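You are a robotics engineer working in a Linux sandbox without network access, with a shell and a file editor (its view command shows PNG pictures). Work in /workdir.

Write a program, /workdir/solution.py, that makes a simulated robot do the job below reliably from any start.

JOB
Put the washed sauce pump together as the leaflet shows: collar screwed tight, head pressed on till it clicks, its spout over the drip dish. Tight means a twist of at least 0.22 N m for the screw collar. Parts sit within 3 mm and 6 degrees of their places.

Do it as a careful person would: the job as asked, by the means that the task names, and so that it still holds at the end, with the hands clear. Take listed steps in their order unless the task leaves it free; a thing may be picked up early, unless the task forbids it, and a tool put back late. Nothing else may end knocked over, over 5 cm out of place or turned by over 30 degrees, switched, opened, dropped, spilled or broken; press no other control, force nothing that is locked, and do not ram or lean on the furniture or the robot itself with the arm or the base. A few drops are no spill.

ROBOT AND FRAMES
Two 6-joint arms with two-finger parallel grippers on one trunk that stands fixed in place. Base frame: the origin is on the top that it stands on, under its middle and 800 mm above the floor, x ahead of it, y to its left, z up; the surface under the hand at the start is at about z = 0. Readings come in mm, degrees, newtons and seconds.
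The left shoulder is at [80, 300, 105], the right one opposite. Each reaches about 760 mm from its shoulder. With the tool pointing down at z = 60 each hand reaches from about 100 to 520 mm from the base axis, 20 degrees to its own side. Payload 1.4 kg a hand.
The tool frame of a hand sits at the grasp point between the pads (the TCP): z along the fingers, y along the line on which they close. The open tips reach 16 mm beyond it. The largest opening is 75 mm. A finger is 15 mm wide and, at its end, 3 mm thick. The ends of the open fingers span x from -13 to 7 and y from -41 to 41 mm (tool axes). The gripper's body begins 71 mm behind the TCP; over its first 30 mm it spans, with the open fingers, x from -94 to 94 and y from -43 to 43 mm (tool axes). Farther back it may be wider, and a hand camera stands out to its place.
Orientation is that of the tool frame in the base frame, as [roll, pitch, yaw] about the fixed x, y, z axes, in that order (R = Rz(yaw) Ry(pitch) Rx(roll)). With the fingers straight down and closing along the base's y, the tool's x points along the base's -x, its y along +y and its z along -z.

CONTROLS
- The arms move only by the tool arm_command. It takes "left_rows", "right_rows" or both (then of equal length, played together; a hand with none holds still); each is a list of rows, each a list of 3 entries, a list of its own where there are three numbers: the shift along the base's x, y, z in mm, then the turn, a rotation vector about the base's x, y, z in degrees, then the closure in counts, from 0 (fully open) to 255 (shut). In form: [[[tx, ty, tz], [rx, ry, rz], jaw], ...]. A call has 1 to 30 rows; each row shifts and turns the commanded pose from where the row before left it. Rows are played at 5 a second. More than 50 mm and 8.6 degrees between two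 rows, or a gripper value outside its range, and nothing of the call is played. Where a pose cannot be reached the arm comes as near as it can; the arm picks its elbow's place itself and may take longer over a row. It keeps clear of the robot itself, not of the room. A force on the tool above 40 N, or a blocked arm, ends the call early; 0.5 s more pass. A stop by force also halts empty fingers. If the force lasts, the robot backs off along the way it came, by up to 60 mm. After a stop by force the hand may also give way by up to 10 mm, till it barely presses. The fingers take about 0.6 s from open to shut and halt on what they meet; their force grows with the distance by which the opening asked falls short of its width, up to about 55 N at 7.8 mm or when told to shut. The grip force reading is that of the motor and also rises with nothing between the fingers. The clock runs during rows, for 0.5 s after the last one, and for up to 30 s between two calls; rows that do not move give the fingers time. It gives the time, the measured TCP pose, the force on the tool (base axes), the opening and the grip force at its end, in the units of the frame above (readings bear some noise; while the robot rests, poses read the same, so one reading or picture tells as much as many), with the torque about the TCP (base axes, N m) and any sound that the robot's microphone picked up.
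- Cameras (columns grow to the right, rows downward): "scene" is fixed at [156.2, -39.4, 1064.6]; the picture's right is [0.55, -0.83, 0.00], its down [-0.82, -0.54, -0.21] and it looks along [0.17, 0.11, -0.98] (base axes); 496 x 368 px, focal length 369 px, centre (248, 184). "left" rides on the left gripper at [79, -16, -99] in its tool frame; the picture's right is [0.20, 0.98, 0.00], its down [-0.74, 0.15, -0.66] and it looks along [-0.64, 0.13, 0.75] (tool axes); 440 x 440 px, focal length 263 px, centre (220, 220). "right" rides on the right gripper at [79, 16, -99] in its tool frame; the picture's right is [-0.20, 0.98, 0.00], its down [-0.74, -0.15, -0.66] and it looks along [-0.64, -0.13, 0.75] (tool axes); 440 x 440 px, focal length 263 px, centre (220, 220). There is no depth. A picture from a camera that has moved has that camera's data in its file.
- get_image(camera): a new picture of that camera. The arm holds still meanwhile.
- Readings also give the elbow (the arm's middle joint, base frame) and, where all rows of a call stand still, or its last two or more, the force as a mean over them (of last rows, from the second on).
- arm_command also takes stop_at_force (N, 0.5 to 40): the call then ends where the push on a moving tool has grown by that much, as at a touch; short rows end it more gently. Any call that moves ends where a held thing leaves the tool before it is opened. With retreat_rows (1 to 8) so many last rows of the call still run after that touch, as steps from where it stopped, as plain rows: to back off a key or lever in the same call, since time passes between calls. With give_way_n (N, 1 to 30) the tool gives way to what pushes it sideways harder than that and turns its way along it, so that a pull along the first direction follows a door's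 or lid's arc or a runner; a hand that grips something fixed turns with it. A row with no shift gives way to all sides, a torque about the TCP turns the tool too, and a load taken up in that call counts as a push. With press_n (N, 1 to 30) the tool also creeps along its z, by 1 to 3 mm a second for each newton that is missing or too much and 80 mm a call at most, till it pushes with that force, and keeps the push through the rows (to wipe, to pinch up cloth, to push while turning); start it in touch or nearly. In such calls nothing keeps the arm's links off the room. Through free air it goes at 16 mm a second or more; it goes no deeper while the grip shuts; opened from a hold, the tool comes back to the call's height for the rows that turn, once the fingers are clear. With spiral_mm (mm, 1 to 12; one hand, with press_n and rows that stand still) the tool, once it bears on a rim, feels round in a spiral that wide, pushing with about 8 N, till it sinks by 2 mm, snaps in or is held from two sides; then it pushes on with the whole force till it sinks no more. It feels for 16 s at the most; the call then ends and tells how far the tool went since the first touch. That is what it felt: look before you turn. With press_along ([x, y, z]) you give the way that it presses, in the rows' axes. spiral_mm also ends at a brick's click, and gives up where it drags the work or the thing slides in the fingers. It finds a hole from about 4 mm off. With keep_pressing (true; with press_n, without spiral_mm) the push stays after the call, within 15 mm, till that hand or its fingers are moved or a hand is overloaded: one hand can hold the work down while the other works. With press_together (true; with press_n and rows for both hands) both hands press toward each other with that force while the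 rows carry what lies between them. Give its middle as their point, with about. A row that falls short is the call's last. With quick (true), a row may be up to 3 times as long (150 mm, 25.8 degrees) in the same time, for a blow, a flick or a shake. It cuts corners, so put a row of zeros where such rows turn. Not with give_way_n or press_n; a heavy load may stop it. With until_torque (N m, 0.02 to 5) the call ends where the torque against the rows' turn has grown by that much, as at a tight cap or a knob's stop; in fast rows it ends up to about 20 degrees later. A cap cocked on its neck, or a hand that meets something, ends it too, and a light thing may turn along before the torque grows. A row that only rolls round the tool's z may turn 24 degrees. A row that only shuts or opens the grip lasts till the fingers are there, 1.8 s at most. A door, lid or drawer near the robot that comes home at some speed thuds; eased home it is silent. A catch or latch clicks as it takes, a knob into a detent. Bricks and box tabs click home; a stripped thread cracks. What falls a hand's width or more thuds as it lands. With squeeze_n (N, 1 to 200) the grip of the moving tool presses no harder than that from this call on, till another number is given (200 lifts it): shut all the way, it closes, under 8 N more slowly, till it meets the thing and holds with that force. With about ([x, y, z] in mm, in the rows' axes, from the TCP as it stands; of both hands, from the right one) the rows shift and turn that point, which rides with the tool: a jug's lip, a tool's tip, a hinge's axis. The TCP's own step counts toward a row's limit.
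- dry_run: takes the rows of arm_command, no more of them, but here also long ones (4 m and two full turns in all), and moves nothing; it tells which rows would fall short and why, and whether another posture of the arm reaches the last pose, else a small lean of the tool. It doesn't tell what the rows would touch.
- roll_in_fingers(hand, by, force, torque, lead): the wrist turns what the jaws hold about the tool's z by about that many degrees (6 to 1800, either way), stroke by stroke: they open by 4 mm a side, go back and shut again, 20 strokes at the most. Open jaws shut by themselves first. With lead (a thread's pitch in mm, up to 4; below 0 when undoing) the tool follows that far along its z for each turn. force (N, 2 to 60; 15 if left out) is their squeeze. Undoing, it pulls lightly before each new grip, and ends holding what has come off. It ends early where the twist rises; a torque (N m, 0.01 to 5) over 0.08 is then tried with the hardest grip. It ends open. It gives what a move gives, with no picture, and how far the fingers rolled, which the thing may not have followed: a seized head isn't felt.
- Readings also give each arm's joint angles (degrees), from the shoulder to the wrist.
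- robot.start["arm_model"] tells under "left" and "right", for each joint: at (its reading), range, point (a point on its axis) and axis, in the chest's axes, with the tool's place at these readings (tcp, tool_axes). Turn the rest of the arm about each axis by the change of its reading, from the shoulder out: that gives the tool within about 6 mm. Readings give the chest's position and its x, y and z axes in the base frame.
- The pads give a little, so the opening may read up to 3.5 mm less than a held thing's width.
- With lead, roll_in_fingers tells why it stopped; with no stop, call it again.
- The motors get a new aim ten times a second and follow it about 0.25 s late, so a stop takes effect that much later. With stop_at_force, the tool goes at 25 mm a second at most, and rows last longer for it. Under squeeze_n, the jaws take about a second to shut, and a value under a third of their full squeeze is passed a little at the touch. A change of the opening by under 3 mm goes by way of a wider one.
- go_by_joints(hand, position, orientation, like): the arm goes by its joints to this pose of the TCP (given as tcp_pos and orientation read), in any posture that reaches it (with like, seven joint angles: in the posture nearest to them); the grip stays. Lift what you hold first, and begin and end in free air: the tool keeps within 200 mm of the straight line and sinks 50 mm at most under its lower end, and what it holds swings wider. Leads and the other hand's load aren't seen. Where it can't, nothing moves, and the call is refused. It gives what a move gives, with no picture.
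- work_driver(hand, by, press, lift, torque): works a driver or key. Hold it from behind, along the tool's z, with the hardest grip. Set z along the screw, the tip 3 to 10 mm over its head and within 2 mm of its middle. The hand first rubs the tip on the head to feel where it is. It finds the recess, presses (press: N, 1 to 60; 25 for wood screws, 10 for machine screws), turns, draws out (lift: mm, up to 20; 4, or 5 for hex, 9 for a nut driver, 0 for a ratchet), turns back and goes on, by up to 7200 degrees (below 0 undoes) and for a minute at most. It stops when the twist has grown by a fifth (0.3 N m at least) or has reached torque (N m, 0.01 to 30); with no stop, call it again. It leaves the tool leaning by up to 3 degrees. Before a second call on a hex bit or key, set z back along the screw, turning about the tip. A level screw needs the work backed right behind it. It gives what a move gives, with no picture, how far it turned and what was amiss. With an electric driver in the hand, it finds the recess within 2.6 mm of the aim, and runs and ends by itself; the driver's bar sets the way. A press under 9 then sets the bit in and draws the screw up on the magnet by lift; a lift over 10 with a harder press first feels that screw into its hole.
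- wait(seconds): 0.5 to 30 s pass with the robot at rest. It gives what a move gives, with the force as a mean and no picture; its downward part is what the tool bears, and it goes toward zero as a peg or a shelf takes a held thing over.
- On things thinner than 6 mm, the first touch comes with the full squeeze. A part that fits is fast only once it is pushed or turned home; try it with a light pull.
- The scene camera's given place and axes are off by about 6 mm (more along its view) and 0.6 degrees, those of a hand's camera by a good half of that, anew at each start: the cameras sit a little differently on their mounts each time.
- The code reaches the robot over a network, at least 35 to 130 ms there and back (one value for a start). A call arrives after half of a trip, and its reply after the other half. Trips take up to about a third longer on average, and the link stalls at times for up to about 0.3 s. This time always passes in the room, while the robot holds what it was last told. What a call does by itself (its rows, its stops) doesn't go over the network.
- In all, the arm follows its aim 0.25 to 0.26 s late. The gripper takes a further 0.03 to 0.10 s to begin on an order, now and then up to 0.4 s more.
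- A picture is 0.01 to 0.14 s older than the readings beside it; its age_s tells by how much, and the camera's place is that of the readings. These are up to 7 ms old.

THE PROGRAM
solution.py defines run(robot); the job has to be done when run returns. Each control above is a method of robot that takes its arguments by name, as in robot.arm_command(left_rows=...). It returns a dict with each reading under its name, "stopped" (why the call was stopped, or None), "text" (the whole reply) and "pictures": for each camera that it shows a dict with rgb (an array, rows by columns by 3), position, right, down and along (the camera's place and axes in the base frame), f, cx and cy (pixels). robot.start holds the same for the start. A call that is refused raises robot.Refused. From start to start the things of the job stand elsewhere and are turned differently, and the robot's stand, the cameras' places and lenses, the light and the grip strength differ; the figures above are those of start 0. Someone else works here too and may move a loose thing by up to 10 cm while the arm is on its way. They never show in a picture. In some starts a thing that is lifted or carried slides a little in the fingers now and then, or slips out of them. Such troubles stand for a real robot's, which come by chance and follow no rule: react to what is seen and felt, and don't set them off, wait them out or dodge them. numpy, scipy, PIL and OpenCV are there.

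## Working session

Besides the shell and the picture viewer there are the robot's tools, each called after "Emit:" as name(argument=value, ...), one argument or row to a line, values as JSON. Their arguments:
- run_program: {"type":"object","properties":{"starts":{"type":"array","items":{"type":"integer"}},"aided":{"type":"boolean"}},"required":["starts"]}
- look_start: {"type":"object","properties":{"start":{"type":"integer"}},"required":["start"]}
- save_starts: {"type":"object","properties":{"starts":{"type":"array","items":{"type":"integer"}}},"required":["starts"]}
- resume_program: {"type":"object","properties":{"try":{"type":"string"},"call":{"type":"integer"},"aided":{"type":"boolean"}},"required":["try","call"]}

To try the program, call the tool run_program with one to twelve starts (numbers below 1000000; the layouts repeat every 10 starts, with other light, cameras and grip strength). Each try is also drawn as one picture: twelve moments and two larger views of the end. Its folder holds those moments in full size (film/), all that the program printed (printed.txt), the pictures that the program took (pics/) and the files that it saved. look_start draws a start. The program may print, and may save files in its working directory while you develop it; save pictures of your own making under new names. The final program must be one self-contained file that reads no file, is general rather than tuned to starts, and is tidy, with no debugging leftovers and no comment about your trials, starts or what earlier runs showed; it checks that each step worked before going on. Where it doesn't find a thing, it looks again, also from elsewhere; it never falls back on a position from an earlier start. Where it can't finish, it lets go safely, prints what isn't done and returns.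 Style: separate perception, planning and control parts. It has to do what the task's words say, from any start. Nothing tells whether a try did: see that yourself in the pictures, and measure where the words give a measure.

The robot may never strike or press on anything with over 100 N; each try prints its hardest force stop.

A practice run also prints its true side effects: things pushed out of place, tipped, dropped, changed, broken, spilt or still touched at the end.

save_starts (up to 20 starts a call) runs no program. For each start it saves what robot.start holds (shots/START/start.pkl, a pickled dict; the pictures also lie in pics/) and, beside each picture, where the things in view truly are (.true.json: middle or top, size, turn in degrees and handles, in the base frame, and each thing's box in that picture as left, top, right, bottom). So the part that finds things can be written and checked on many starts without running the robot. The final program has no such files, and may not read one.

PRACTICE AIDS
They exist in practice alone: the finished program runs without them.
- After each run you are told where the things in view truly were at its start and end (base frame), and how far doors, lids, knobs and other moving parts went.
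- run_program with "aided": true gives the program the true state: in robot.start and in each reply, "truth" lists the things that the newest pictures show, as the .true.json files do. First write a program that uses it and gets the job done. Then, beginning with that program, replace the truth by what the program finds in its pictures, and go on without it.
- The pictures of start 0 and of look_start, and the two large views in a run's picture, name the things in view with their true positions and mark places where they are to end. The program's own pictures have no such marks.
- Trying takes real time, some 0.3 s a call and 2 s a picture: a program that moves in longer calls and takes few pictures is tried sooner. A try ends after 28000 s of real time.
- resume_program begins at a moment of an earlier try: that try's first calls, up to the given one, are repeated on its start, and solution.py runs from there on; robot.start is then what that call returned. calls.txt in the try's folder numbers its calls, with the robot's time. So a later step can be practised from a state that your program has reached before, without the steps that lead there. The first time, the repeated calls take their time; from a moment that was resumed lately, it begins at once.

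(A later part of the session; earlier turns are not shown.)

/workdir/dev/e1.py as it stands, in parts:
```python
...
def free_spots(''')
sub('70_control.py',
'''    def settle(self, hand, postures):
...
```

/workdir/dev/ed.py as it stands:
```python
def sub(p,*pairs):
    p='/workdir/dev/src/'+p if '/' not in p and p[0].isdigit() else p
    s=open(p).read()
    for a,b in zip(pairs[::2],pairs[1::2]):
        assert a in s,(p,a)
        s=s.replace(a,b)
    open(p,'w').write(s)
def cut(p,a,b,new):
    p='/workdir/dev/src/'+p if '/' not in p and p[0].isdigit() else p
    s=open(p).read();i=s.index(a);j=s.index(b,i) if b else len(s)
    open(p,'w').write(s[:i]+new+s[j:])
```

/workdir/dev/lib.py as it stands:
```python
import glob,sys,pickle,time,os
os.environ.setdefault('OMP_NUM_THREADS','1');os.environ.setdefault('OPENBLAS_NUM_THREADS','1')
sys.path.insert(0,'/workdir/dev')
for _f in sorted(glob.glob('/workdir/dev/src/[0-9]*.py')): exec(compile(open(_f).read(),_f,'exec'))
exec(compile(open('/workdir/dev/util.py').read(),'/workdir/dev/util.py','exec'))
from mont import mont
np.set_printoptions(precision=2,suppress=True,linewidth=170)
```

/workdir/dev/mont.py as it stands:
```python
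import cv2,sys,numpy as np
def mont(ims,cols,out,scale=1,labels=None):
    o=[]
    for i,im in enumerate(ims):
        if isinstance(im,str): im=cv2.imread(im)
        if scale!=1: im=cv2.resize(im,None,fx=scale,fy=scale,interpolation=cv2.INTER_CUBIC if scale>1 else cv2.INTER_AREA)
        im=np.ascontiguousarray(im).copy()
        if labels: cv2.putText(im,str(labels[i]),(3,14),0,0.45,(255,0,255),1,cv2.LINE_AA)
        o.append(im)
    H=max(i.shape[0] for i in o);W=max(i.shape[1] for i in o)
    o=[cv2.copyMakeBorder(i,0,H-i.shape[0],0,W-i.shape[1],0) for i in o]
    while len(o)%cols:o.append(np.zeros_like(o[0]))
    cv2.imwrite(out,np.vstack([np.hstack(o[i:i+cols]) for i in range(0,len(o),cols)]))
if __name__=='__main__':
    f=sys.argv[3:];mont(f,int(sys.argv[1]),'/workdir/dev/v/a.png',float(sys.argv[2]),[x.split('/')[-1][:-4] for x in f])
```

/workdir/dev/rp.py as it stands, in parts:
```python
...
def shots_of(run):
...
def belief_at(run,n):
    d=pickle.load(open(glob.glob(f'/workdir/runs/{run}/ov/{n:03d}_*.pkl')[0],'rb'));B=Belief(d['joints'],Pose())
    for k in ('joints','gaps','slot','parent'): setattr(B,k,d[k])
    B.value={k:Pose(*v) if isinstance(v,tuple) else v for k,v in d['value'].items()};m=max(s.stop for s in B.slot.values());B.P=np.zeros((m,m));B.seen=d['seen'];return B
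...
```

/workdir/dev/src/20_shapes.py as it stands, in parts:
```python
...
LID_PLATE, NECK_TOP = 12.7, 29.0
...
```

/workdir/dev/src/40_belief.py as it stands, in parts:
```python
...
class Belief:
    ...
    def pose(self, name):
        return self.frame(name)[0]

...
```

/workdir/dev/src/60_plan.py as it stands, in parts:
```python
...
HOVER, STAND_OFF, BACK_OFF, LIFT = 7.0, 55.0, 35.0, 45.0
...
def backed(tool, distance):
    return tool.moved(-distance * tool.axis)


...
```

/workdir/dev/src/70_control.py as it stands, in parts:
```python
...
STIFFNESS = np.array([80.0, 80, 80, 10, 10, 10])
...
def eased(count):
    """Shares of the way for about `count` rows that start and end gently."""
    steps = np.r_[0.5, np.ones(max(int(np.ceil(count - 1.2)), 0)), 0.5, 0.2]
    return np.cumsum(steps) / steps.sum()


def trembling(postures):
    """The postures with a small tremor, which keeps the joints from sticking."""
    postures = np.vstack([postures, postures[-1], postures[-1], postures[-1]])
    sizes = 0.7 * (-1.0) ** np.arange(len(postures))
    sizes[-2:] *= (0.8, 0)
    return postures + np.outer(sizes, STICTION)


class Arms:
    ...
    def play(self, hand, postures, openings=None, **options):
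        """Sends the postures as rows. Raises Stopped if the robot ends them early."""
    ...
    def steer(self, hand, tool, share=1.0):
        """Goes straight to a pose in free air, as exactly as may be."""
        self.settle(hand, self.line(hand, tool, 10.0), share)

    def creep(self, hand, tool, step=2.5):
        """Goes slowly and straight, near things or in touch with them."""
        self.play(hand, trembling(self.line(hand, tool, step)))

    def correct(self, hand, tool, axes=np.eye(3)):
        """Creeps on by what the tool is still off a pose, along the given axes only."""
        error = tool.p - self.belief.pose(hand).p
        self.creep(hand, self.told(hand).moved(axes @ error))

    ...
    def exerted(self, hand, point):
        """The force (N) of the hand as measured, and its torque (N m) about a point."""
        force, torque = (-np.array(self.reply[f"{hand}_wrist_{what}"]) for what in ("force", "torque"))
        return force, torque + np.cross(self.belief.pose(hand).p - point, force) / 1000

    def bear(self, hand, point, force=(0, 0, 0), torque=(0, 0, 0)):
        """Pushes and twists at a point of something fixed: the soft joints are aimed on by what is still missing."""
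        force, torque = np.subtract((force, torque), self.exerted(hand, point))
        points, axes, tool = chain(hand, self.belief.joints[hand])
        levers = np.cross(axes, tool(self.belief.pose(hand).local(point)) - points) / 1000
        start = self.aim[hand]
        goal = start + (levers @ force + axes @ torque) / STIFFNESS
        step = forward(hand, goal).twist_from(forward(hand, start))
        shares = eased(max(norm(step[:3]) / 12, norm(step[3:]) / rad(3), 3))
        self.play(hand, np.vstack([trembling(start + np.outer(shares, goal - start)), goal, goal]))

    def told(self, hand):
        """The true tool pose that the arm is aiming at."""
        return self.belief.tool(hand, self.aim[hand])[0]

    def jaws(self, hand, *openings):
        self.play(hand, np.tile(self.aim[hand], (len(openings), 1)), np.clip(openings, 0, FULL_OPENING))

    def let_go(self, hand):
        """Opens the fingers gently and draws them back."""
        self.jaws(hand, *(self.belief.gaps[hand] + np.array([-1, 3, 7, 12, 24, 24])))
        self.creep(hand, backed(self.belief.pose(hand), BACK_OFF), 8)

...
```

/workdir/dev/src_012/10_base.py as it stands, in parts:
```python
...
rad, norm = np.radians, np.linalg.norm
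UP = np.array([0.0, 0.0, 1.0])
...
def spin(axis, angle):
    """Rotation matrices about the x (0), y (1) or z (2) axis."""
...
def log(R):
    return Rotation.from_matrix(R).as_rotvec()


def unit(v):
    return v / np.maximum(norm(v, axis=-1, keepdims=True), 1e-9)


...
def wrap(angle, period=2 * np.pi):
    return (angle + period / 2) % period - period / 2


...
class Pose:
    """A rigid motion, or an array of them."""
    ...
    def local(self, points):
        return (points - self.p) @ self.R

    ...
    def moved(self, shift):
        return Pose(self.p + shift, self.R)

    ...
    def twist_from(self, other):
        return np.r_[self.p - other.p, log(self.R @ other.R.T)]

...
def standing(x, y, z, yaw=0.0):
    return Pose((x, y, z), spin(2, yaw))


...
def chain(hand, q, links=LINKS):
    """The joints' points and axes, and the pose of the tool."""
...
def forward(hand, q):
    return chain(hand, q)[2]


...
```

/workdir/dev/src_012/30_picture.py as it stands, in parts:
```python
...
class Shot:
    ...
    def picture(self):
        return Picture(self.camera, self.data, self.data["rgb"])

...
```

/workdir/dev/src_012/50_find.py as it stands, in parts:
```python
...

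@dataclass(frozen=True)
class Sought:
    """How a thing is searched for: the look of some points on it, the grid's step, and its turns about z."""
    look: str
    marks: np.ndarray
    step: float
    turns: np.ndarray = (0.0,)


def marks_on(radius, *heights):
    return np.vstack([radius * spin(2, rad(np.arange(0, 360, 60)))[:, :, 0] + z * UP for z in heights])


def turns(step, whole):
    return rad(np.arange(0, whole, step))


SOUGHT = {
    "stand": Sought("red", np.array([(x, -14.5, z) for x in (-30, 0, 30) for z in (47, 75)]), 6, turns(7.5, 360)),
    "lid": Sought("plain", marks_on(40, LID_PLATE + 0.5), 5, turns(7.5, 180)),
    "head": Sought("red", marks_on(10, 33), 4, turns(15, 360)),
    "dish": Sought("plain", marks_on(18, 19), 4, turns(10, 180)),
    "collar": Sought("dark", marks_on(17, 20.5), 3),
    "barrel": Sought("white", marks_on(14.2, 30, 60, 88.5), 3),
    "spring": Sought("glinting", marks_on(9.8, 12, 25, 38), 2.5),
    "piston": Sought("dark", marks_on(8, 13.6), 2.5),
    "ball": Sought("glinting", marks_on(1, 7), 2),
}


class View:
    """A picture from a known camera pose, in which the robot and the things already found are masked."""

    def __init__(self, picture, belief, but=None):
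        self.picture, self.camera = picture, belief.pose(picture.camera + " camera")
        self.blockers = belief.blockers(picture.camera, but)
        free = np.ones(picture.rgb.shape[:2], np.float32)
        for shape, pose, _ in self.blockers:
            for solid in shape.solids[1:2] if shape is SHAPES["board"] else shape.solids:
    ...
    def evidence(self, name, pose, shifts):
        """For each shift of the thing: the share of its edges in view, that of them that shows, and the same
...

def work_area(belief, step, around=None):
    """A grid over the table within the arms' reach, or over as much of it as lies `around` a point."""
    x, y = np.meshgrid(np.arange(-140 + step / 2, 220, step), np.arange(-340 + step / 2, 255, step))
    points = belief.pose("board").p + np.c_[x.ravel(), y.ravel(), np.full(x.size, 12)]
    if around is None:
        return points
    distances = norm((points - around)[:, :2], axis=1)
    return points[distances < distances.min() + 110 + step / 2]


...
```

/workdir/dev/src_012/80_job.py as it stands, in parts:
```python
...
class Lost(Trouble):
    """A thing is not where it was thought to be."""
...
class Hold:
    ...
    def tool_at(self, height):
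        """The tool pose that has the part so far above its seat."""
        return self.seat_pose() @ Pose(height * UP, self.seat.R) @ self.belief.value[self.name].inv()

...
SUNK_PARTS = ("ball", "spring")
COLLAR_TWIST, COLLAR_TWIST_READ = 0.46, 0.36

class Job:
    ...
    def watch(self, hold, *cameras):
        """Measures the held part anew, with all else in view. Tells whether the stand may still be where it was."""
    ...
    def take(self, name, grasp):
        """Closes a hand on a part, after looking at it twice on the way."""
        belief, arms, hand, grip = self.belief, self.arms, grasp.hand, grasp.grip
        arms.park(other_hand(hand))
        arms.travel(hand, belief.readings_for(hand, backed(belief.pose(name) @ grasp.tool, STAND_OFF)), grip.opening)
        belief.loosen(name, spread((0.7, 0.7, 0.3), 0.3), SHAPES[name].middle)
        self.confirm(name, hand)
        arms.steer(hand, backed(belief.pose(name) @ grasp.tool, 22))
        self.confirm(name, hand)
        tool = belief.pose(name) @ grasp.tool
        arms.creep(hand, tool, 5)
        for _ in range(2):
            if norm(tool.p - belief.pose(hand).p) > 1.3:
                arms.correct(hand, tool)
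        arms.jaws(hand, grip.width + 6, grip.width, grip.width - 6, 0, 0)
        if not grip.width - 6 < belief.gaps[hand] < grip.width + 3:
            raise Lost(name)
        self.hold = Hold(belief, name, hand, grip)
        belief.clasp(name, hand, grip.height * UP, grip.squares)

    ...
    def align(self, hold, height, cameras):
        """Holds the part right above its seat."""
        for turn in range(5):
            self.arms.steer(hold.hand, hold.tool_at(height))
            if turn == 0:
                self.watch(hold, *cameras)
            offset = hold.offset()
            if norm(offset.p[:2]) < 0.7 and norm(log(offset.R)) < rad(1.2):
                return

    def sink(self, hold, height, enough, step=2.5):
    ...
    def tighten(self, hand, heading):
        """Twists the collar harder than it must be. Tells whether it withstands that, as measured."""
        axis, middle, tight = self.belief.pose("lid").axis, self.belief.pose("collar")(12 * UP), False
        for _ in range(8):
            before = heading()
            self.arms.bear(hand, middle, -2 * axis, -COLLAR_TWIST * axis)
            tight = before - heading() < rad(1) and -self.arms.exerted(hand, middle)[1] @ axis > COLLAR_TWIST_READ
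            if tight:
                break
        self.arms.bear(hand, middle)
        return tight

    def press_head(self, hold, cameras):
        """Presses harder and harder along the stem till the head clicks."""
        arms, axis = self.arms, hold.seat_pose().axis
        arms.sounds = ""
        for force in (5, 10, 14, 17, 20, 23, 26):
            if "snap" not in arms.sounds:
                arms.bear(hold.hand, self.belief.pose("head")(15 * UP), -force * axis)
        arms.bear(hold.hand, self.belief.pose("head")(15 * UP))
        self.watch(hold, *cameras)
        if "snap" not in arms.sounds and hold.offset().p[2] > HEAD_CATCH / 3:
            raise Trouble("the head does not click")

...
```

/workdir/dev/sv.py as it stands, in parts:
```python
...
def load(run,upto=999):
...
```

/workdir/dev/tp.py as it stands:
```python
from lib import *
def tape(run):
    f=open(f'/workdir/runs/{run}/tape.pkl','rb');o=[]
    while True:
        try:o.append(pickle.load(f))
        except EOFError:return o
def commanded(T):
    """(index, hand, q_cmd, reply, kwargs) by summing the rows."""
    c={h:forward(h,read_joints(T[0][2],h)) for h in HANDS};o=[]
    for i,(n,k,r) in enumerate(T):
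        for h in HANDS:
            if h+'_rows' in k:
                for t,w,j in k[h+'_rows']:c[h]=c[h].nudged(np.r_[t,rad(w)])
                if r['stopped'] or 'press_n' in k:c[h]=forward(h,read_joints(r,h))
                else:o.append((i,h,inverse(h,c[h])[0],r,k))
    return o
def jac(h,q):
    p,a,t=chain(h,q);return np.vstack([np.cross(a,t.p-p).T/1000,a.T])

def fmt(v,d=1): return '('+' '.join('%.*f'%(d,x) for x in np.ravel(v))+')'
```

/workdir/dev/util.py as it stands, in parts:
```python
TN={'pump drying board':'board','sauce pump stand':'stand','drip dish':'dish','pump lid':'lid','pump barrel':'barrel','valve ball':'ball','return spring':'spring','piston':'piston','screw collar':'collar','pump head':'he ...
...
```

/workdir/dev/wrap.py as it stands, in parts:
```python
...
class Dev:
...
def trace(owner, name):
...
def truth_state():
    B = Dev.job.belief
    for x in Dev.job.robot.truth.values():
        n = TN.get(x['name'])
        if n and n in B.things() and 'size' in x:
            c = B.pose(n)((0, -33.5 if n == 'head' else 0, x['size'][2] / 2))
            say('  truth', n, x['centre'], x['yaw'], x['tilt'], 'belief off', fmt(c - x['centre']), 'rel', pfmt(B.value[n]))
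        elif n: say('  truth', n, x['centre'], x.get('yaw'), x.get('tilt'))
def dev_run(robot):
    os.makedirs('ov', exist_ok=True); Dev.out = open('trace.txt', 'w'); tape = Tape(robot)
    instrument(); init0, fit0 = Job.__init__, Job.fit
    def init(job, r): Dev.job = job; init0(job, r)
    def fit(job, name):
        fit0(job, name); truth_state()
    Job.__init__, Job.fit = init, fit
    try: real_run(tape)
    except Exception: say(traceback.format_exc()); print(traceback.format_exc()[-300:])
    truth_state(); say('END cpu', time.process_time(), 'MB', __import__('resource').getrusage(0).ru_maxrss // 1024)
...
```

```bash
cd /workdir/dev; cat > e2.py <<'E'
from ed import *
cut('70_control.py','    def bear(self','    def told(',
'''    def ease(self, hand, goal):
        """Takes the aim gently to other joint angles, while the hand holds on to something fixed."""
        start = self.aim[hand]
        step = forward(hand, goal).twist_from(forward(hand, start))
        shares = eased(max(norm(step[:3]) / 12, norm(step[3:]) / rad(3), 3))
        self.play(hand, np.vstack([trembling(start + np.outer(shares, goal - start)), goal, goal]))

    def bear(self, hand, point, force, torque=(0, 0, 0)):
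        """Pushes and twists at a point of something fixed: the soft joints are aimed on by what is still missing.

        Across the wanted directions, where much of the reading is friction, only half of that is made up for.
        """
        force, torque = ((missing + unit(wanted) * (unit(wanted) @ missing)) / 2 for wanted, missing in
                         zip(np.array([force, torque]), np.subtract((force, torque), self.exerted(hand, point))))
        points, axes, tool = chain(hand, self.belief.joints[hand])
        levers = np.cross(axes, tool(self.belief.pose(hand).local(point)) - points) / 1000
        self.ease(hand, self.aim[hand] + (levers @ force + axes @ torque) / STIFFNESS)

    def relax(self, hand):
        """Stops pushing and twisting."""
        self.ease(hand, self.belief.joints[hand])

''')
sub('70_control.py','        self.creep(hand, backed(self.belief.pose(hand), BACK_OFF), 8)',
'        self.steer(hand, backed(self.belief.pose(hand), BACK_OFF))')
sub('80_job.py',
'''        for _ in range(2):
            if norm(tool.p - belief.pose(hand).p) > 1.3:
                arms.correct(hand, tool)
        arms.jaws(hand, grip.width + 6, grip.width, grip.width - 6, 0, 0)
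''','''        for limit in (8, 5, 4):
            miss = norm(tool.p - belief.pose(hand).p)
            if miss > limit:
                arms.relax(hand)
                raise Lost(name)
            if miss < 1.3 or limit == 4:
                break
            arms.correct(hand, tool)
        arms.jaws(hand, grip.width + 6, grip.width, grip.width - 6, 0, 0)
''',
'''        for turn in range(5):
            self.arms.steer(hold.hand, hold.tool_at(height))
            if turn == 0:
                self.watch(hold, *cameras)
            offset = hold.offset()
            if norm(offset.p[:2]) < 0.7 and norm(log(offset.R)) < rad(1.2):
                return
''','''        self.arms.steer(hold.hand, hold.tool_at(height))
        self.watch(hold, *cameras)
        for share in (1 / 2, 1 / 3, 1 / 3, 1 / 3):
            self.arms.steer(hold.hand, hold.tool_at(height), share)
            if share < 0.5 and norm(hold.offset().p[:2]) < 1.2:
                return
''',
'COLLAR_TWIST, COLLAR_TWIST_READ = 0.46, 0.36','COLLAR_TWIST, COLLAR_TWIST_READ = 0.44, 0.33',
'        self.arms.bear(hand, middle)\n','        self.arms.relax(hand)\n',
'        arms.bear(hold.hand, self.belief.pose("head")(15 * UP))\n','        arms.relax(hold.hand)\n')
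E
python e2.py; grep -n "bear" wrap.py fake.py | cut -c1-160; sh t.sh 012_start38 128 131 200;  sh t.sh 012_start38 112 124 150
```

```text
wrap.py:74:    bear0, follow0 = Arms.bear, Belief.follow
wrap.py:75:    def bear(A, hand, point, *a):
wrap.py:76:        bear0(A, hand, point, *a); say('bear', *[fmt(x, 2) for x in a], '=>', *[fmt(x, 2) for x in A.exerted(hand, point)])
wrap.py:80:    Belief.look, Arms.play, Arms.bear, Belief.follow = look, play, bear, follow
fake.py:44:def bear(A,*a): A.sounds+='snap'*(Dev.job.hold is not None)
fake.py:45:Arms.bear=bear;Arms.exerted=lambda *a:(np.zeros(3),-UP)
128 . l 14 at (206.6 -25.4 95.6) lag (2.1 -4.3 12.1) (-2.6 -1.2 -0.0) F (0.6 0.1 0.0) gap 35.6 0.0   
129 look l stan:0.55/154 dish:0.62/85 ball:NO
129 shows ball False
129 !! Lost the ball is not where it was
129 !! Lost the ball is not where it was
129 recover .
130 . l 6 at (206.3 -25.9 96.3) lag (-0.1 -0.1 0.0) (0.0 0.0 0.0) F (-0.2 0.2 0.3) gap 59.6 0.0   
131 . l 10 at (201.0 -4.7 121.4) lag (-1.1 -0.3 -2.3) (0.3 0.0 0.0) F (1.3 -3.0 1.9) gap 59.6 0.0   
131 search ball
131 tour . 150.00
112 UPSET stand (-0.1 3.2 -0.8) (0.2 0.1 0.1)
112 look l stan:0.68/85~(-0.2 3.1 -0.9 0.3) lid:0.80/172 barr:NO dish:0.88/33 pist:0.78/50
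113 . r 11 at (297.2 -129.4 264.4) lag (1.2 0.7 0.7) (0.1 -0.2 -0.1) F (0.0 -0.7 -0.7) gap 35.6 50.2   
114 . r 11 at (294.9 -130.4 263.8) lag (-1.1 -0.2 0.1) (0.1 0.3 -0.0) F (-0.7 -0.3 -1.8) gap 35.6 50.2   
115 . r 11 at (295.6 -129.0 263.2) lag (-0.3 1.1 -0.4) (-0.1 0.0 -0.1) F (0.4 -0.1 1.3) gap 35.6 50.6   
116 . r 11 at (296.1 -130.3 263.9) lag (0.2 -0.1 0.2) (-0.0 -0.1 0.0) F (-2.6 -0.7 -2.9) gap 35.6 50.8   
116 -> align None barrel@(0.1 0.3 92.2)(0.1 -0.0)0 
116 sink barrel@(0.1 0.3 92.2)(0.1 -0.0)0 77 81
117 . r 11 at (296.8 -131.3 250.4) lag (0.7 -1.2 1.4) (-0.1 -0.1 0.2) F (1.7 0.3 0.4) gap 35.6 50.4   
117 -> sink True barrel@(1.3 1.1 78.8)(0.2 -0.1)0 
117 -> enter None barrel@(1.3 1.1 78.8)(0.2 -0.1)0 
117 sink barrel@(1.3 1.1 78.8)(0.2 -0.1)0 14 16.50 4
118 . r 21 at (297.1 -131.2 186.8) lag (1.0 -1.4 0.7) (-0.1 -0.5 -0.0) F (-1.6 -1.8 -2.5) gap 35.6 50.3   
118 -> sink True barrel@(1.6 2.1 15.2)(0.6 -0.1)-0 
119 look r stan:0.72/75 lid:0.66/143 barr:0.83/66
120 look l stan:0.84/82 lid:0.74/117 barr:NO dish:0.86/37 pist:0.74/50
120 release barrel@(-1.2 0.9 14.7)(0.3 0.2)0
121 . r 6 at (296.1 -128.2 186.7) lag (1.1 -0.1 1.2) (0.1 -0.7 -0.1) F (0.5 -0.7 -0.6) gap 58.9 0.1   
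122 . r 10 at (277.3 -136.4 216.5) lag (0.6 0.9 1.6) (0.3 -0.4 0.1) F (0.2 -1.4 -0.1) gap 58.9 0.1   
123 look r boar:0.70/71 stan:0.70/67~(0.8 -1.2 -0.3 0.1) lid:0.61/134 barr:0.97/68 pist:1.00/23
124 look l stan:0.84/107 lid:0.72/135 barr:0.78/65 dish:0.90/39 pist:0.71/49
124 -> insert None barrel 
124 fit ball
124 plan_transfer ball .
124 -> plan_transfer [left m12.4 w14 b12 lean-36,None] 0.4s
124 take ball left m12.4 w14 b12 lean-36
```

```bash
cd /workdir/dev; cat ov.py | head -20; python ov.py 012_start38 2 1.4 0,0,440,440 127 129
```

```text
import cv2,sys,glob
from mont import mont
# ov.py RUN cols scale x0,y0,x1,y1 n n n
r=sys.argv[1];x0,y0,x1,y1=map(int,sys.argv[4].split(','))
f=[glob.glob('/workdir/runs/%s/ov/%03d_*.jpg'%(r,int(n)))[0] for n in sys.argv[5:]]
mont([cv2.imread(x)[y0:y1,x0:x1] for x in f],int(sys.argv[2]),'/workdir/dev/v/a.png',float(sys.argv[3]),[x.split('/')[-1][:-4] for x in f])
```

View /workdir/dev/v/a.png

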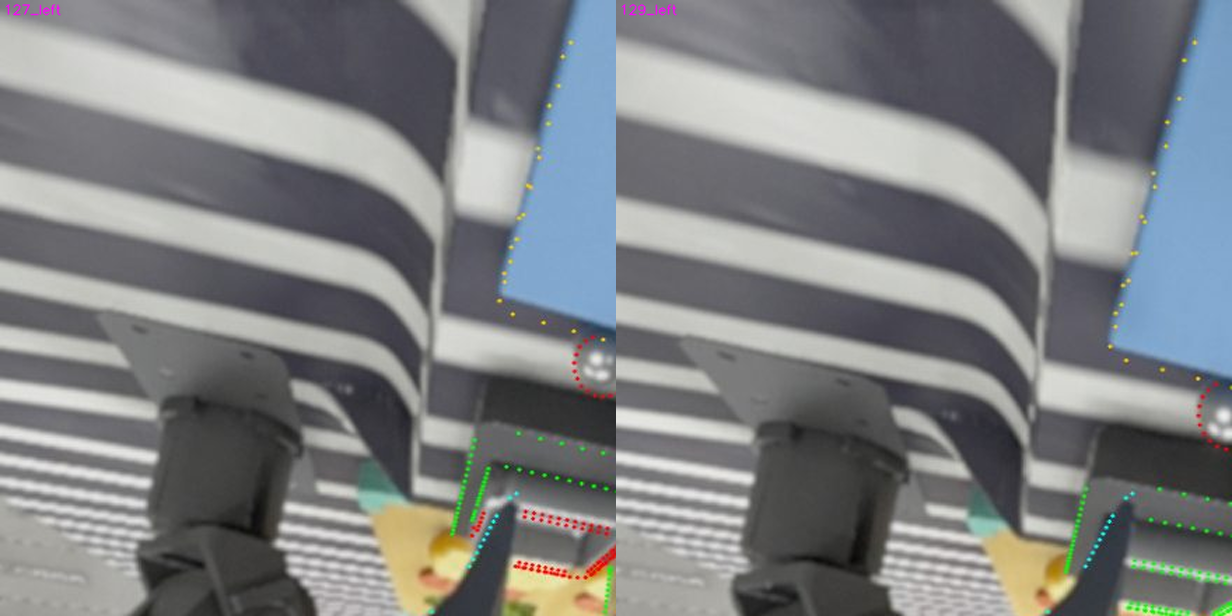

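```bash
cd /workdir/dev; python ov.py 012_start38 2 2.5 340,170,540,370 127 129
```

```text
(no output)
```

View /workdir/dev/v/a.png

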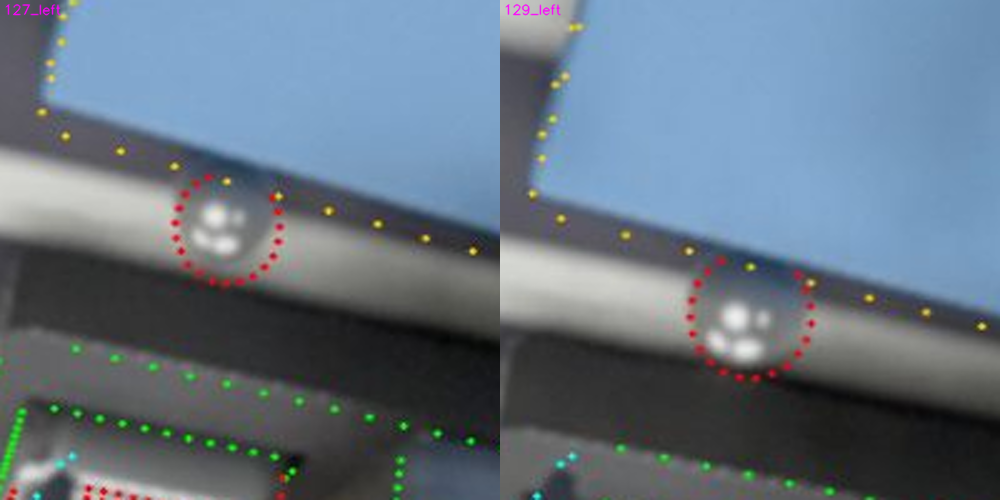

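```bash
cd /workdir/dev; cat > tb.py <<'E'
from rp import *
def rating(view,name,pose):
    ticks = np.arange(-4, 4.1, 2)
    a,b,c,d = view.evidence(name, pose, np.stack(np.meshgrid(ticks, ticks, [0.0]), -1).reshape(-1, 3))
    r=b/(a+.05)+.4*d/(c+.05);i=r.argmax();return a.max(),r[i],(d/(c+.05)).max()
want=sys.argv[1]
for run in sys.argv[2:]:
    S={s.n:s for s in shots_of(run)};L=[l.split() for l in open(f'/workdir/runs/{run}/trace.txt')];o=[]
    for i,w in enumerate(L):
        if w[2]=='take' and w[3]==want:
            for v in [v for v in L[i:i+10] if v[2]=='look'][:2]:
                n=int(v[0]);B=belief_at(run,n)
                if want not in B.value: continue
                V=View(S[n].picture(),B,want);p=B.pose(want)
                r=rating(V,want,p);off=[rating(V,want,p.moved(25*spin(2,a)[:,0])) for a in rad([0,90,180,270])]
                o.append('%d:%s%.2f/%.2f|%.2f'%(n,'+' if B.seen.get(want) else '-',r[1],r[2],max([x[1] for x in off if x[0]>.3]+[0])))
    print(run[4:],' '.join(o))
E
python tb.py ball $(ls ../runs | grep 012_)
```

```text
start30 122:+1.13/0.95|0.07 124:+1.09/0.95|0.12
start31 194:-1.07/0.95|0.28 196:-1.05/0.95|0.44
start32 154:+1.24/0.95|0.06 156:-1.06/0.00|0.15
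start34 136:-0.62/0.95|0.16 138:-0.06/0.10|0.27 157:+0.14/0.10|0.21 159:-0.22/0.00|0.32 179:-0.76/0.95|0.16 181:-0.93/0.95|0.18 203:-0.28/0.00|0.25 224:-0.60/0.95|0.34 226:-0.49/0.94|0.40 245:-0.02/0.00|0.19 247:-0.00/0.00|0.07 269:-0.78/0.95|0.13 271:-0.77/0.95|0.33
start35 179:-0.77/0.95|0.27 181:-0.82/0.95|0.20
start36 153:+0.92/0.95|0.21 155:+0.65/0.40|0.31
start38 127:-0.62/0.95|0.25 129:-0.54/0.95|0.16 148:-0.61/0.95|0.25 150:-0.61/0.95|0.20
start39 175:-0.94/0.95|0.39 177:-0.80/0.95|0.38
```

```bash
cd /workdir/dev; for p in spring piston head dish; do echo $p; python tb.py $p 012_start30 012_start31 012_start35 012_start36 012_start38 012_start39 | cut -c1-200; done
```

```text
spring
start30 148:-0.64/0.90|0.34 150:-0.78/0.86|0.43
start31 217:-1.09/0.95|0.37 219:+1.02/0.94|0.36
start35 205:+0.61/0.80|0.22 207:+0.39/0.56|0.10
start36 178:+1.14/0.93|0.27 180:+1.07/0.91|0.44
start38 172:+0.57/0.87|0.30 174:+0.45/0.68|0.29
start39 199:+0.94/0.58|0.26 201:+0.80/0.31|0.30
piston
start30 172:+1.09/0.95|0.53 174:+0.99/0.95|0.49
start31 240:+1.05/0.95|0.64 242:+1.01/0.95|0.58
start35 228:+0.98/0.95|0.68 230:+0.98/0.95|0.60
start36 203:+1.07/0.95|0.50 205:+1.11/0.95|0.48
start38 200:+1.00/0.95|0.43 202:+0.99/0.95|0.40
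start39 233:+1.00/0.89|0.29 235:+1.01/0.90|0.29
head
start30 316:-1.06/0.95|0.76 318:+0.88/0.69|0.73 348:+1.14/0.95|0.76 350:+1.04/0.95|0.54
start31 378:+1.11/0.95|0.67 380:+0.92/0.83|0.67
start35 387:-1.03/0.95|0.50 389:+1.08/0.95|0.55
start36 361:+1.11/0.95|0.73 363:+1.09/0.95|0.78
start38 342:+1.14/0.95|0.61 344:+1.01/0.95|0.60
start39 368:+1.08/0.95|0.61 370:+1.11/0.95|0.66 398:+1.07/0.95|0.41 400:-0.88/0.81|0.72
dish
start30 45:+1.31/0.95|0.82 47:+1.28/0.95|0.92
start31 42:+1.27/0.95|0.93 44:+1.25/0.95|0.99 65:+1.30/0.95|0.51 67:+1.30/0.95|0.69 92:+1.31/0.95|0.70 94:+1.29/0.95|0.75 109:+1.30/0.95|0.82 111:+1.30/0.95|0.78
start35 46:+1.26/0.95|0.81 48:+1.32/0.95|0.79 67:+1.24/0.94|0.85 69:+1.19/0.94|0.60
start36 43:-1.15/0.95|0.78 45:-1.04/0.95|0.75
start38 44:+1.30/0.95|0.80 46:+1.28/0.95|0.77
start39 43:+1.18/0.95|0.78 45:+1.26/0.95|0.84 61:+1.26/0.95|0.72 63:+1.26/0.95|0.62
```

```bash
cd /workdir/dev; for p in lid collar barrel; do echo $p; python tb.py $p 012_start30 012_start31 012_start32 012_start35 012_start36 012_start38 012_start39 | cut -c1-200; done; python tb.py dish 012_start32 012_start34;python tb.py head 012_start32; python tb.py spring 012_start32
```

```text
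lid
start30 72:+1.02/0.95|0.72 74:+1.12/0.95|0.82
start31 136:+1.20/0.95|0.50 138:+1.18/0.95|0.58
start32 95:+1.12/0.95|0.72 97:+1.06/0.95|0.80
start35 97:+1.13/0.95|0.70 99:+1.13/0.95|0.81 126:+1.13/0.95|0.68 128:+1.12/0.95|0.78
start36 70:+1.20/0.95|0.66 72:+1.18/0.95|0.67 98:+1.20/0.95|0.68 100:+1.18/0.95|0.68
start38 69:+1.15/0.95|0.55 71:+1.12/0.95|0.54
start39 116:+1.12/0.95|0.66 118:+1.15/0.95|0.72
collar
start30 198:+1.07/0.95|0.49 200:+1.07/0.95|0.50
start31 264:+1.11/0.95|0.46 266:+1.04/0.95|0.47
start32 227:+1.13/0.95|0.42 229:+1.11/0.95|0.44
start35 257:+1.16/0.95|0.43 259:+1.08/0.95|0.48 284:+1.13/0.95|0.39 286:+1.15/0.95|0.41
start36 232:-0.03/0.03|0.40 254:+1.20/0.95|0.44 256:+1.19/0.95|0.41
start38 229:+1.05/0.95|0.53 231:+1.01/0.95|0.48
start39 262:+1.08/0.89|0.42 264:+1.01/0.86|0.39
barrel
start30 97:+1.15/0.84|0.71 99:+1.19/0.95|0.77
start31 164:+1.19/0.93|0.38 166:+1.17/0.94|0.49
start32 124:+1.00/0.93|0.61 126:+1.09/0.93|0.68
start35 153:+1.09/0.88|0.43 155:+1.12/0.95|0.47
start36 126:+1.13/0.92|0.41 128:+1.08/0.95|0.53
start38 97:+1.06/0.93|0.39 99:+1.02/0.91|0.43
start39 145:+1.14/0.87|0.53 147:+1.05/0.86|0.43
start32 46:+1.27/0.95|0.92 48:+1.25/0.95|0.97 65:+1.25/0.92|0.49 67:+1.17/0.95|0.63
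start34 45:+1.31/0.95|0.81 47:+1.26/0.95|0.81
start32 323:+0.92/0.95|0.58 325:+0.85/0.56|0.55 374:+1.08/0.95|0.62 376:+0.94/0.87|0.59
start32 176:+1.08/0.57|0.47 178:+0.98/0.50|0.43
```

```bash
cd /workdir/dev; cat > e3.py <<'E'
from ed import *
cut('50_find.py','@dataclass(frozen=True)\nclass Sought','def marks_on','''@dataclass(frozen=True)
class Sought:
    """How a thing is searched for: the look of some points on it, the grid's step, and its turns about z.

    One view of it rates at `least` where it is, and lower where it is not.
    """
    look: str
    marks: np.ndarray
    least: float
    step: float
    turns: np.ndarray = (0.0,)


''')
cut('50_find.py','SOUGHT = {','class View','''SOUGHT = {
    "stand": Sought("red", np.array([(x, -14.5, z) for x in (-30, 0, 30) for z in (47, 75)]), 0.6, 6, turns(7.5, 360)),
    "lid": Sought("plain", marks_on(40, LID_PLATE + 0.5), 0.85, 5, turns(7.5, 180)),
    "head": Sought("red", marks_on(10, 33), 0.75, 4, turns(15, 360)),
    "dish": Sought("plain", marks_on(18, 19), 0.9, 4, turns(10, 180)),
    "collar": Sought("dark", marks_on(17, 20.5), 0.7, 3),
    "barrel": Sought("white", marks_on(14.2, 30, 60, 88.5), 0.8, 3),
    "spring": Sought("glinting", marks_on(9.8, 12, 25, 38), 0.48, 2.5),
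    "piston": Sought("dark", marks_on(8, 13.6), 0.7, 2.5),
    "ball": Sought("glinting", marks_on(1, 7), 0.42, 2),
}


''')
cut('50_find.py','    ticks = np.arange(-4, 4.1, 2)','def work_area','''    edges_seen, edges, marks_seen, marks = view.evidence(name, pose, np.mgrid[-4:5:2, -4:5:2, :1].reshape(3, -1).T)
    if edges_seen.max() < 0.3:
        return None
    return bool((edges / (edges_seen + 0.05) + 0.4 * marks / (marks_seen + 0.05)).max() > SOUGHT[name].least)


''')
E
python e3.py; cat > lay.py <<'E'
from tp import *
import json,glob
for s in range(10):
    t={}
    T=tape(f'009_start{s}')
    for n,k,r in T:
        for x in r.get('truth',[]):
            if x['name'] in TN: t.setdefault(TN[x['name']],x)
    b=t['board'];B=standing(b['centre'][0],b['centre'][1],48,rad(b['yaw']))
    print(s,'board',fmt(b['centre'][:2],0),b['yaw'],' '.join('%s%s%s'%(n[:4],fmt(B.local(np.array(x['centre'])),0),('t%d'%x['tilt'] if x.get('tilt',0)>2 else '')) for n,x in sorted(t.items()) if n!='board'))
E
python lay.py
```

```text
0 board (392 140) -90.0 ball(24 -88 13) barr(199 132 15)t87 coll(121 -109 15)t12 dish(-57 -108 16) head(-65 -22 32) lid(-87 117 20)t5 pist(225 78 38) spri(-162 6 20) stan(285 -78 49)
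1 board (293 193) -89.0 ball(92 7 13) barr(224 69 44) coll(106 -116 16) dish(-61 -90 16) head(-64 -22 32) lid(-71 111 21) pist(171 131 38) spri(-173 -35 20) stan(300 -65 48)
2 board (342 140) -90.0 ball(65 29 13) barr(31 175 44) coll(74 -114 16) dish(-136 -98 15)t7 head(-65 -22 32) lid(-55 68 21) pist(55 118 44) spri(65 -21 26) stan(264 -2 50)t3
3 board (344 155) -96.0 ball(124 -62 13) barr(39 94 50) coll(35 25 16) dish(-105 -86 16) head(-65 -22 32) lid(-84 104 20)t5 pist(149 167 38) spri(84 -67 26) stan(271 40 50)
4 board (383 150) -92.0 ball(-67 -7 13) barr(164 174 44) coll(98 -98 16) dish(-32 -118 16) head(-144 -76 14)t4 lid(-55 68 21) pist(110 193 38) spri(24 -45 26) stan(258 -61 50)
5 board (342 90) -90.0 ball(157 -79 7) barr(223 154 44) coll(30 -110 16) dish(-174 -71 10) head(-59 -59 20)t3 lid(-55 68 21) pist(158 167 38) spri(-165 12 20) stan(301 -17 48)t3
6 board (292 90) -90.0 ball(137 25 7)t97 barr(181 145 44) coll(75 -88 16) dish(-141 -93 14)t7 head(-65 -22 32) lid(-55 68 21) pist(73 183 38) spri(-7 -108 26) stan(220 -40 50)
7 board (340 86) -90.0 ball(52 6 13) barr(99 121 50) coll(-20 -99 16) dish(-146 -96 13)t7 head(-65 -22 32) lid(-55 68 21) pist(-57 183 38) spri(105 -114 26) stan(254 -0 50)
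8 board (292 90) -90.0 ball(134 -98 7) barr(194 146 44) coll(-164 -98 10) dish(-60 -90 16) head(-65 -22 32) lid(-73 85 21) pist(122 166 38) spri(-188 -27 20) stan(227 -37 50)
9 board (292 90) -90.0 ball(104 -41 13) barr(104 124 50) coll(77 -121 16) dish(-98 -87 16) head(-65 -22 32) lid(-55 68 21) pist(47 50 44) spri(23 -36 26) stan(213 -60 50)
```

```bash
cd /workdir/dev; cat fakeall.sh build.sh; sh build.sh 0; time sh fakeall.sh 2>&1 | cut -c1-260 | tail -30
```

```text
cd /workdir/dev; sh build.sh 0
for s in 0 2 4 6 8; do python3 fake.py $s; done > /tmp/a0 2>&1 & for s in 1 3 5 7 9; do python3 fake.py $s; done > /tmp/a1 2>&1; wait; cat /tmp/a0 /tmp/a1 | tr '\n' '|'; echo
for s in 0 1 2 3 4 5 6 7 8 9; do echo $s $(grep -h "plan_transfer \[\|fit \|!!\|post_observer \[.*scene" /tmp/fake$s/trace.txt | cut -c9- | sed 's/-> plan_transfer//; s/,None//; s/[0-9.]*s$//; s/,(.*\]/ SPOT]/; s/fit //;s/left/L/;s/right/R/;s/ w[0-9]* b[0-9]*//; s/-> post_ob.*/NOOBS/;s/ lean/ /' | uniq); done
cd /workdir/dev
if [ "$1" = final ]; then cat src/[0-9]*.py > ../solution.py
else (cat src/[0-9]*.py util.py; echo "AIDED_INIT=${1:-0}"; cat wrap.py $2) > ../solution.py; fi
0 t 507 pics 107 calls 268 cpu 24|2 t 543 pics 112 calls 286 cpu 32|4 t 495 pics 107 calls 269 cpu 23|6 t 530 pics 112 calls 286 cpu 32|8 t 486 pics 107 calls 266 cpu 31|1 t 539 pics 112 calls 285 cpu 34|3 t 524 pics 112 calls 285 cpu 31|5 t 545 pics 112 calls
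0 dish [L m13.8 -30] !! NoWay the R camera has no view of that NOOBS lid [L m11.0 -43] barrel [R m11.3 -70] ball [R m13.7 -24] spring [L m14.3 -43] piston [R m14.9 -30] collar [R m13.5 -30] head [L m14.0 -50]
1 dish [L m13.9 -10 SPOT] [R m14.1 -30] lid [L m14.5 -30] barrel [R m14.8 -36] ball [R m13.7 -24] spring [L m15.4 -30] piston [R m15.5 -30] collar [L m14.4 -30] !! NoWay the R camera has no view of that NOOBS head [R m11.6 -50]
2 dish [L m14.4 -10 SPOT] [R m14.4 -30] lid [L m13.5 -43] barrel [R m13.2 -50] ball [R m13.8 -24] spring [R m15.8 -24] piston [R m14.9 -36] collar [R m14.1 -30] head [R m12.0 -50]
3 dish [L m16.0 -10 SPOT] [R m14.4 -30] lid [L m14.3 -30] barrel [R m14.3 -43] ball [R m14.2 -24] spring [R m15.4 -30] piston [L m14.7 -43] collar [R m14.3 -30] head [R m14.0 -50]
4 dish [L m13.6 -24] lid [L m14.2 -36] barrel [R m14.3 -43] ball [L m10.4 -36] spring [R m15.6 -24] piston [L m14.7 -43] collar [R m14.1 -30] head [L m13.0 -50]
5 dish [L m14.6 -10 SPOT] [R m14.4 -30] lid [R m12.5 -36] barrel [R m14.8 -36] ball [R m13.3 -30] spring [L m12.7 -50] piston [R m15.5 -30] collar [R m14.0 -30] head [R m13.7 -36]
6 dish [L m13.1 -10 SPOT] [R m14.4 -30] lid [R m14.5 -30] barrel [R m14.8 -36] ball [L m8.8 -43] spring [R m15.6 -24] piston [R m15.2 -36] collar [R m14.0 -30] head [R m15.1 -36]
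7 dish [L m15.3 -10 SPOT] [L m14.4 -30] lid [R m14.2 -36] barrel [R m14.8 -36] ball [R m13.9 -24] spring [R m15.8 -24] piston [L m13.0 -60] collar [R m14.5 -30] head [R m12.8 -50]
8 dish [L m9.5 -24] !! NoWay the R camera has no view of that NOOBS lid [L m14.5 -30] barrel [R m14.8 -36] ball [L m12.6 -36] spring [R m13.0 -50] piston [R m15.3 -30] collar [R m12.2 -36] head [R m15.2 -36]
9 dish [R m12.5 -30 SPOT] [R m14.4 -30] lid [L m14.5 -30] barrel [R m14.8 -36] ball [L m11.5 -30] spring [R m15.4 -30] piston [R m15.2 -36] collar [L m13.8 -36] !! NoWay the R camera has no view of that NOOBS head [R m14.7 -43]
real	2m47.779s
user	5m5.554s
sys	0m1.882s
```

```bash
cd /workdir/dev; python - <<'E'
from ed import *
sub('/workdir/dev/wrap.py','''    def fit(job, name):
        fit0(job, name); truth_state()
''','''    def fit(job, name):
        if job.hold is None and not os.path.exists('state_%s.pkl' % name): save_state(job, name)
        fit0(job, name); truth_state()
''','''def dev_run(robot):''','''def save_state(job, name):
    B, A = job.belief, job.arms
    pickle.dump(dict(n=job.robot.n, aim=A.aim, opening=A.opening, last=A.last_moved, belief=vars(B) | {'value': {k: (v.p, v.R) if isinstance(v, Pose) else v for k, v in B.value.items()}}), open('state_%s.pkl' % name, 'wb'))
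def load_state(job, path):
    d = pickle.load(open(path, 'rb')); B, A = job.belief, job.arms; vars(B).update(d['belief'])
    B.value = {k: Pose(*v) if isinstance(v, tuple) else v for k, v in B.value.items()}; A.aim, A.opening, A.last_moved = d['aim'], d['opening'], d['last']
def dev_run(robot):''')
E
sh build.sh 0; python fake.py 3; ls /tmp/fake3
```

```text
3 t 524 pics 112 calls 285 cpu 28
ov
raw
state_ball.pkl
state_barrel.pkl
state_collar.pkl
state_dish.pkl
state_head.pkl
state_lid.pkl
state_piston.pkl
state_spring.pkl
tape.pkl
trace.txt
```

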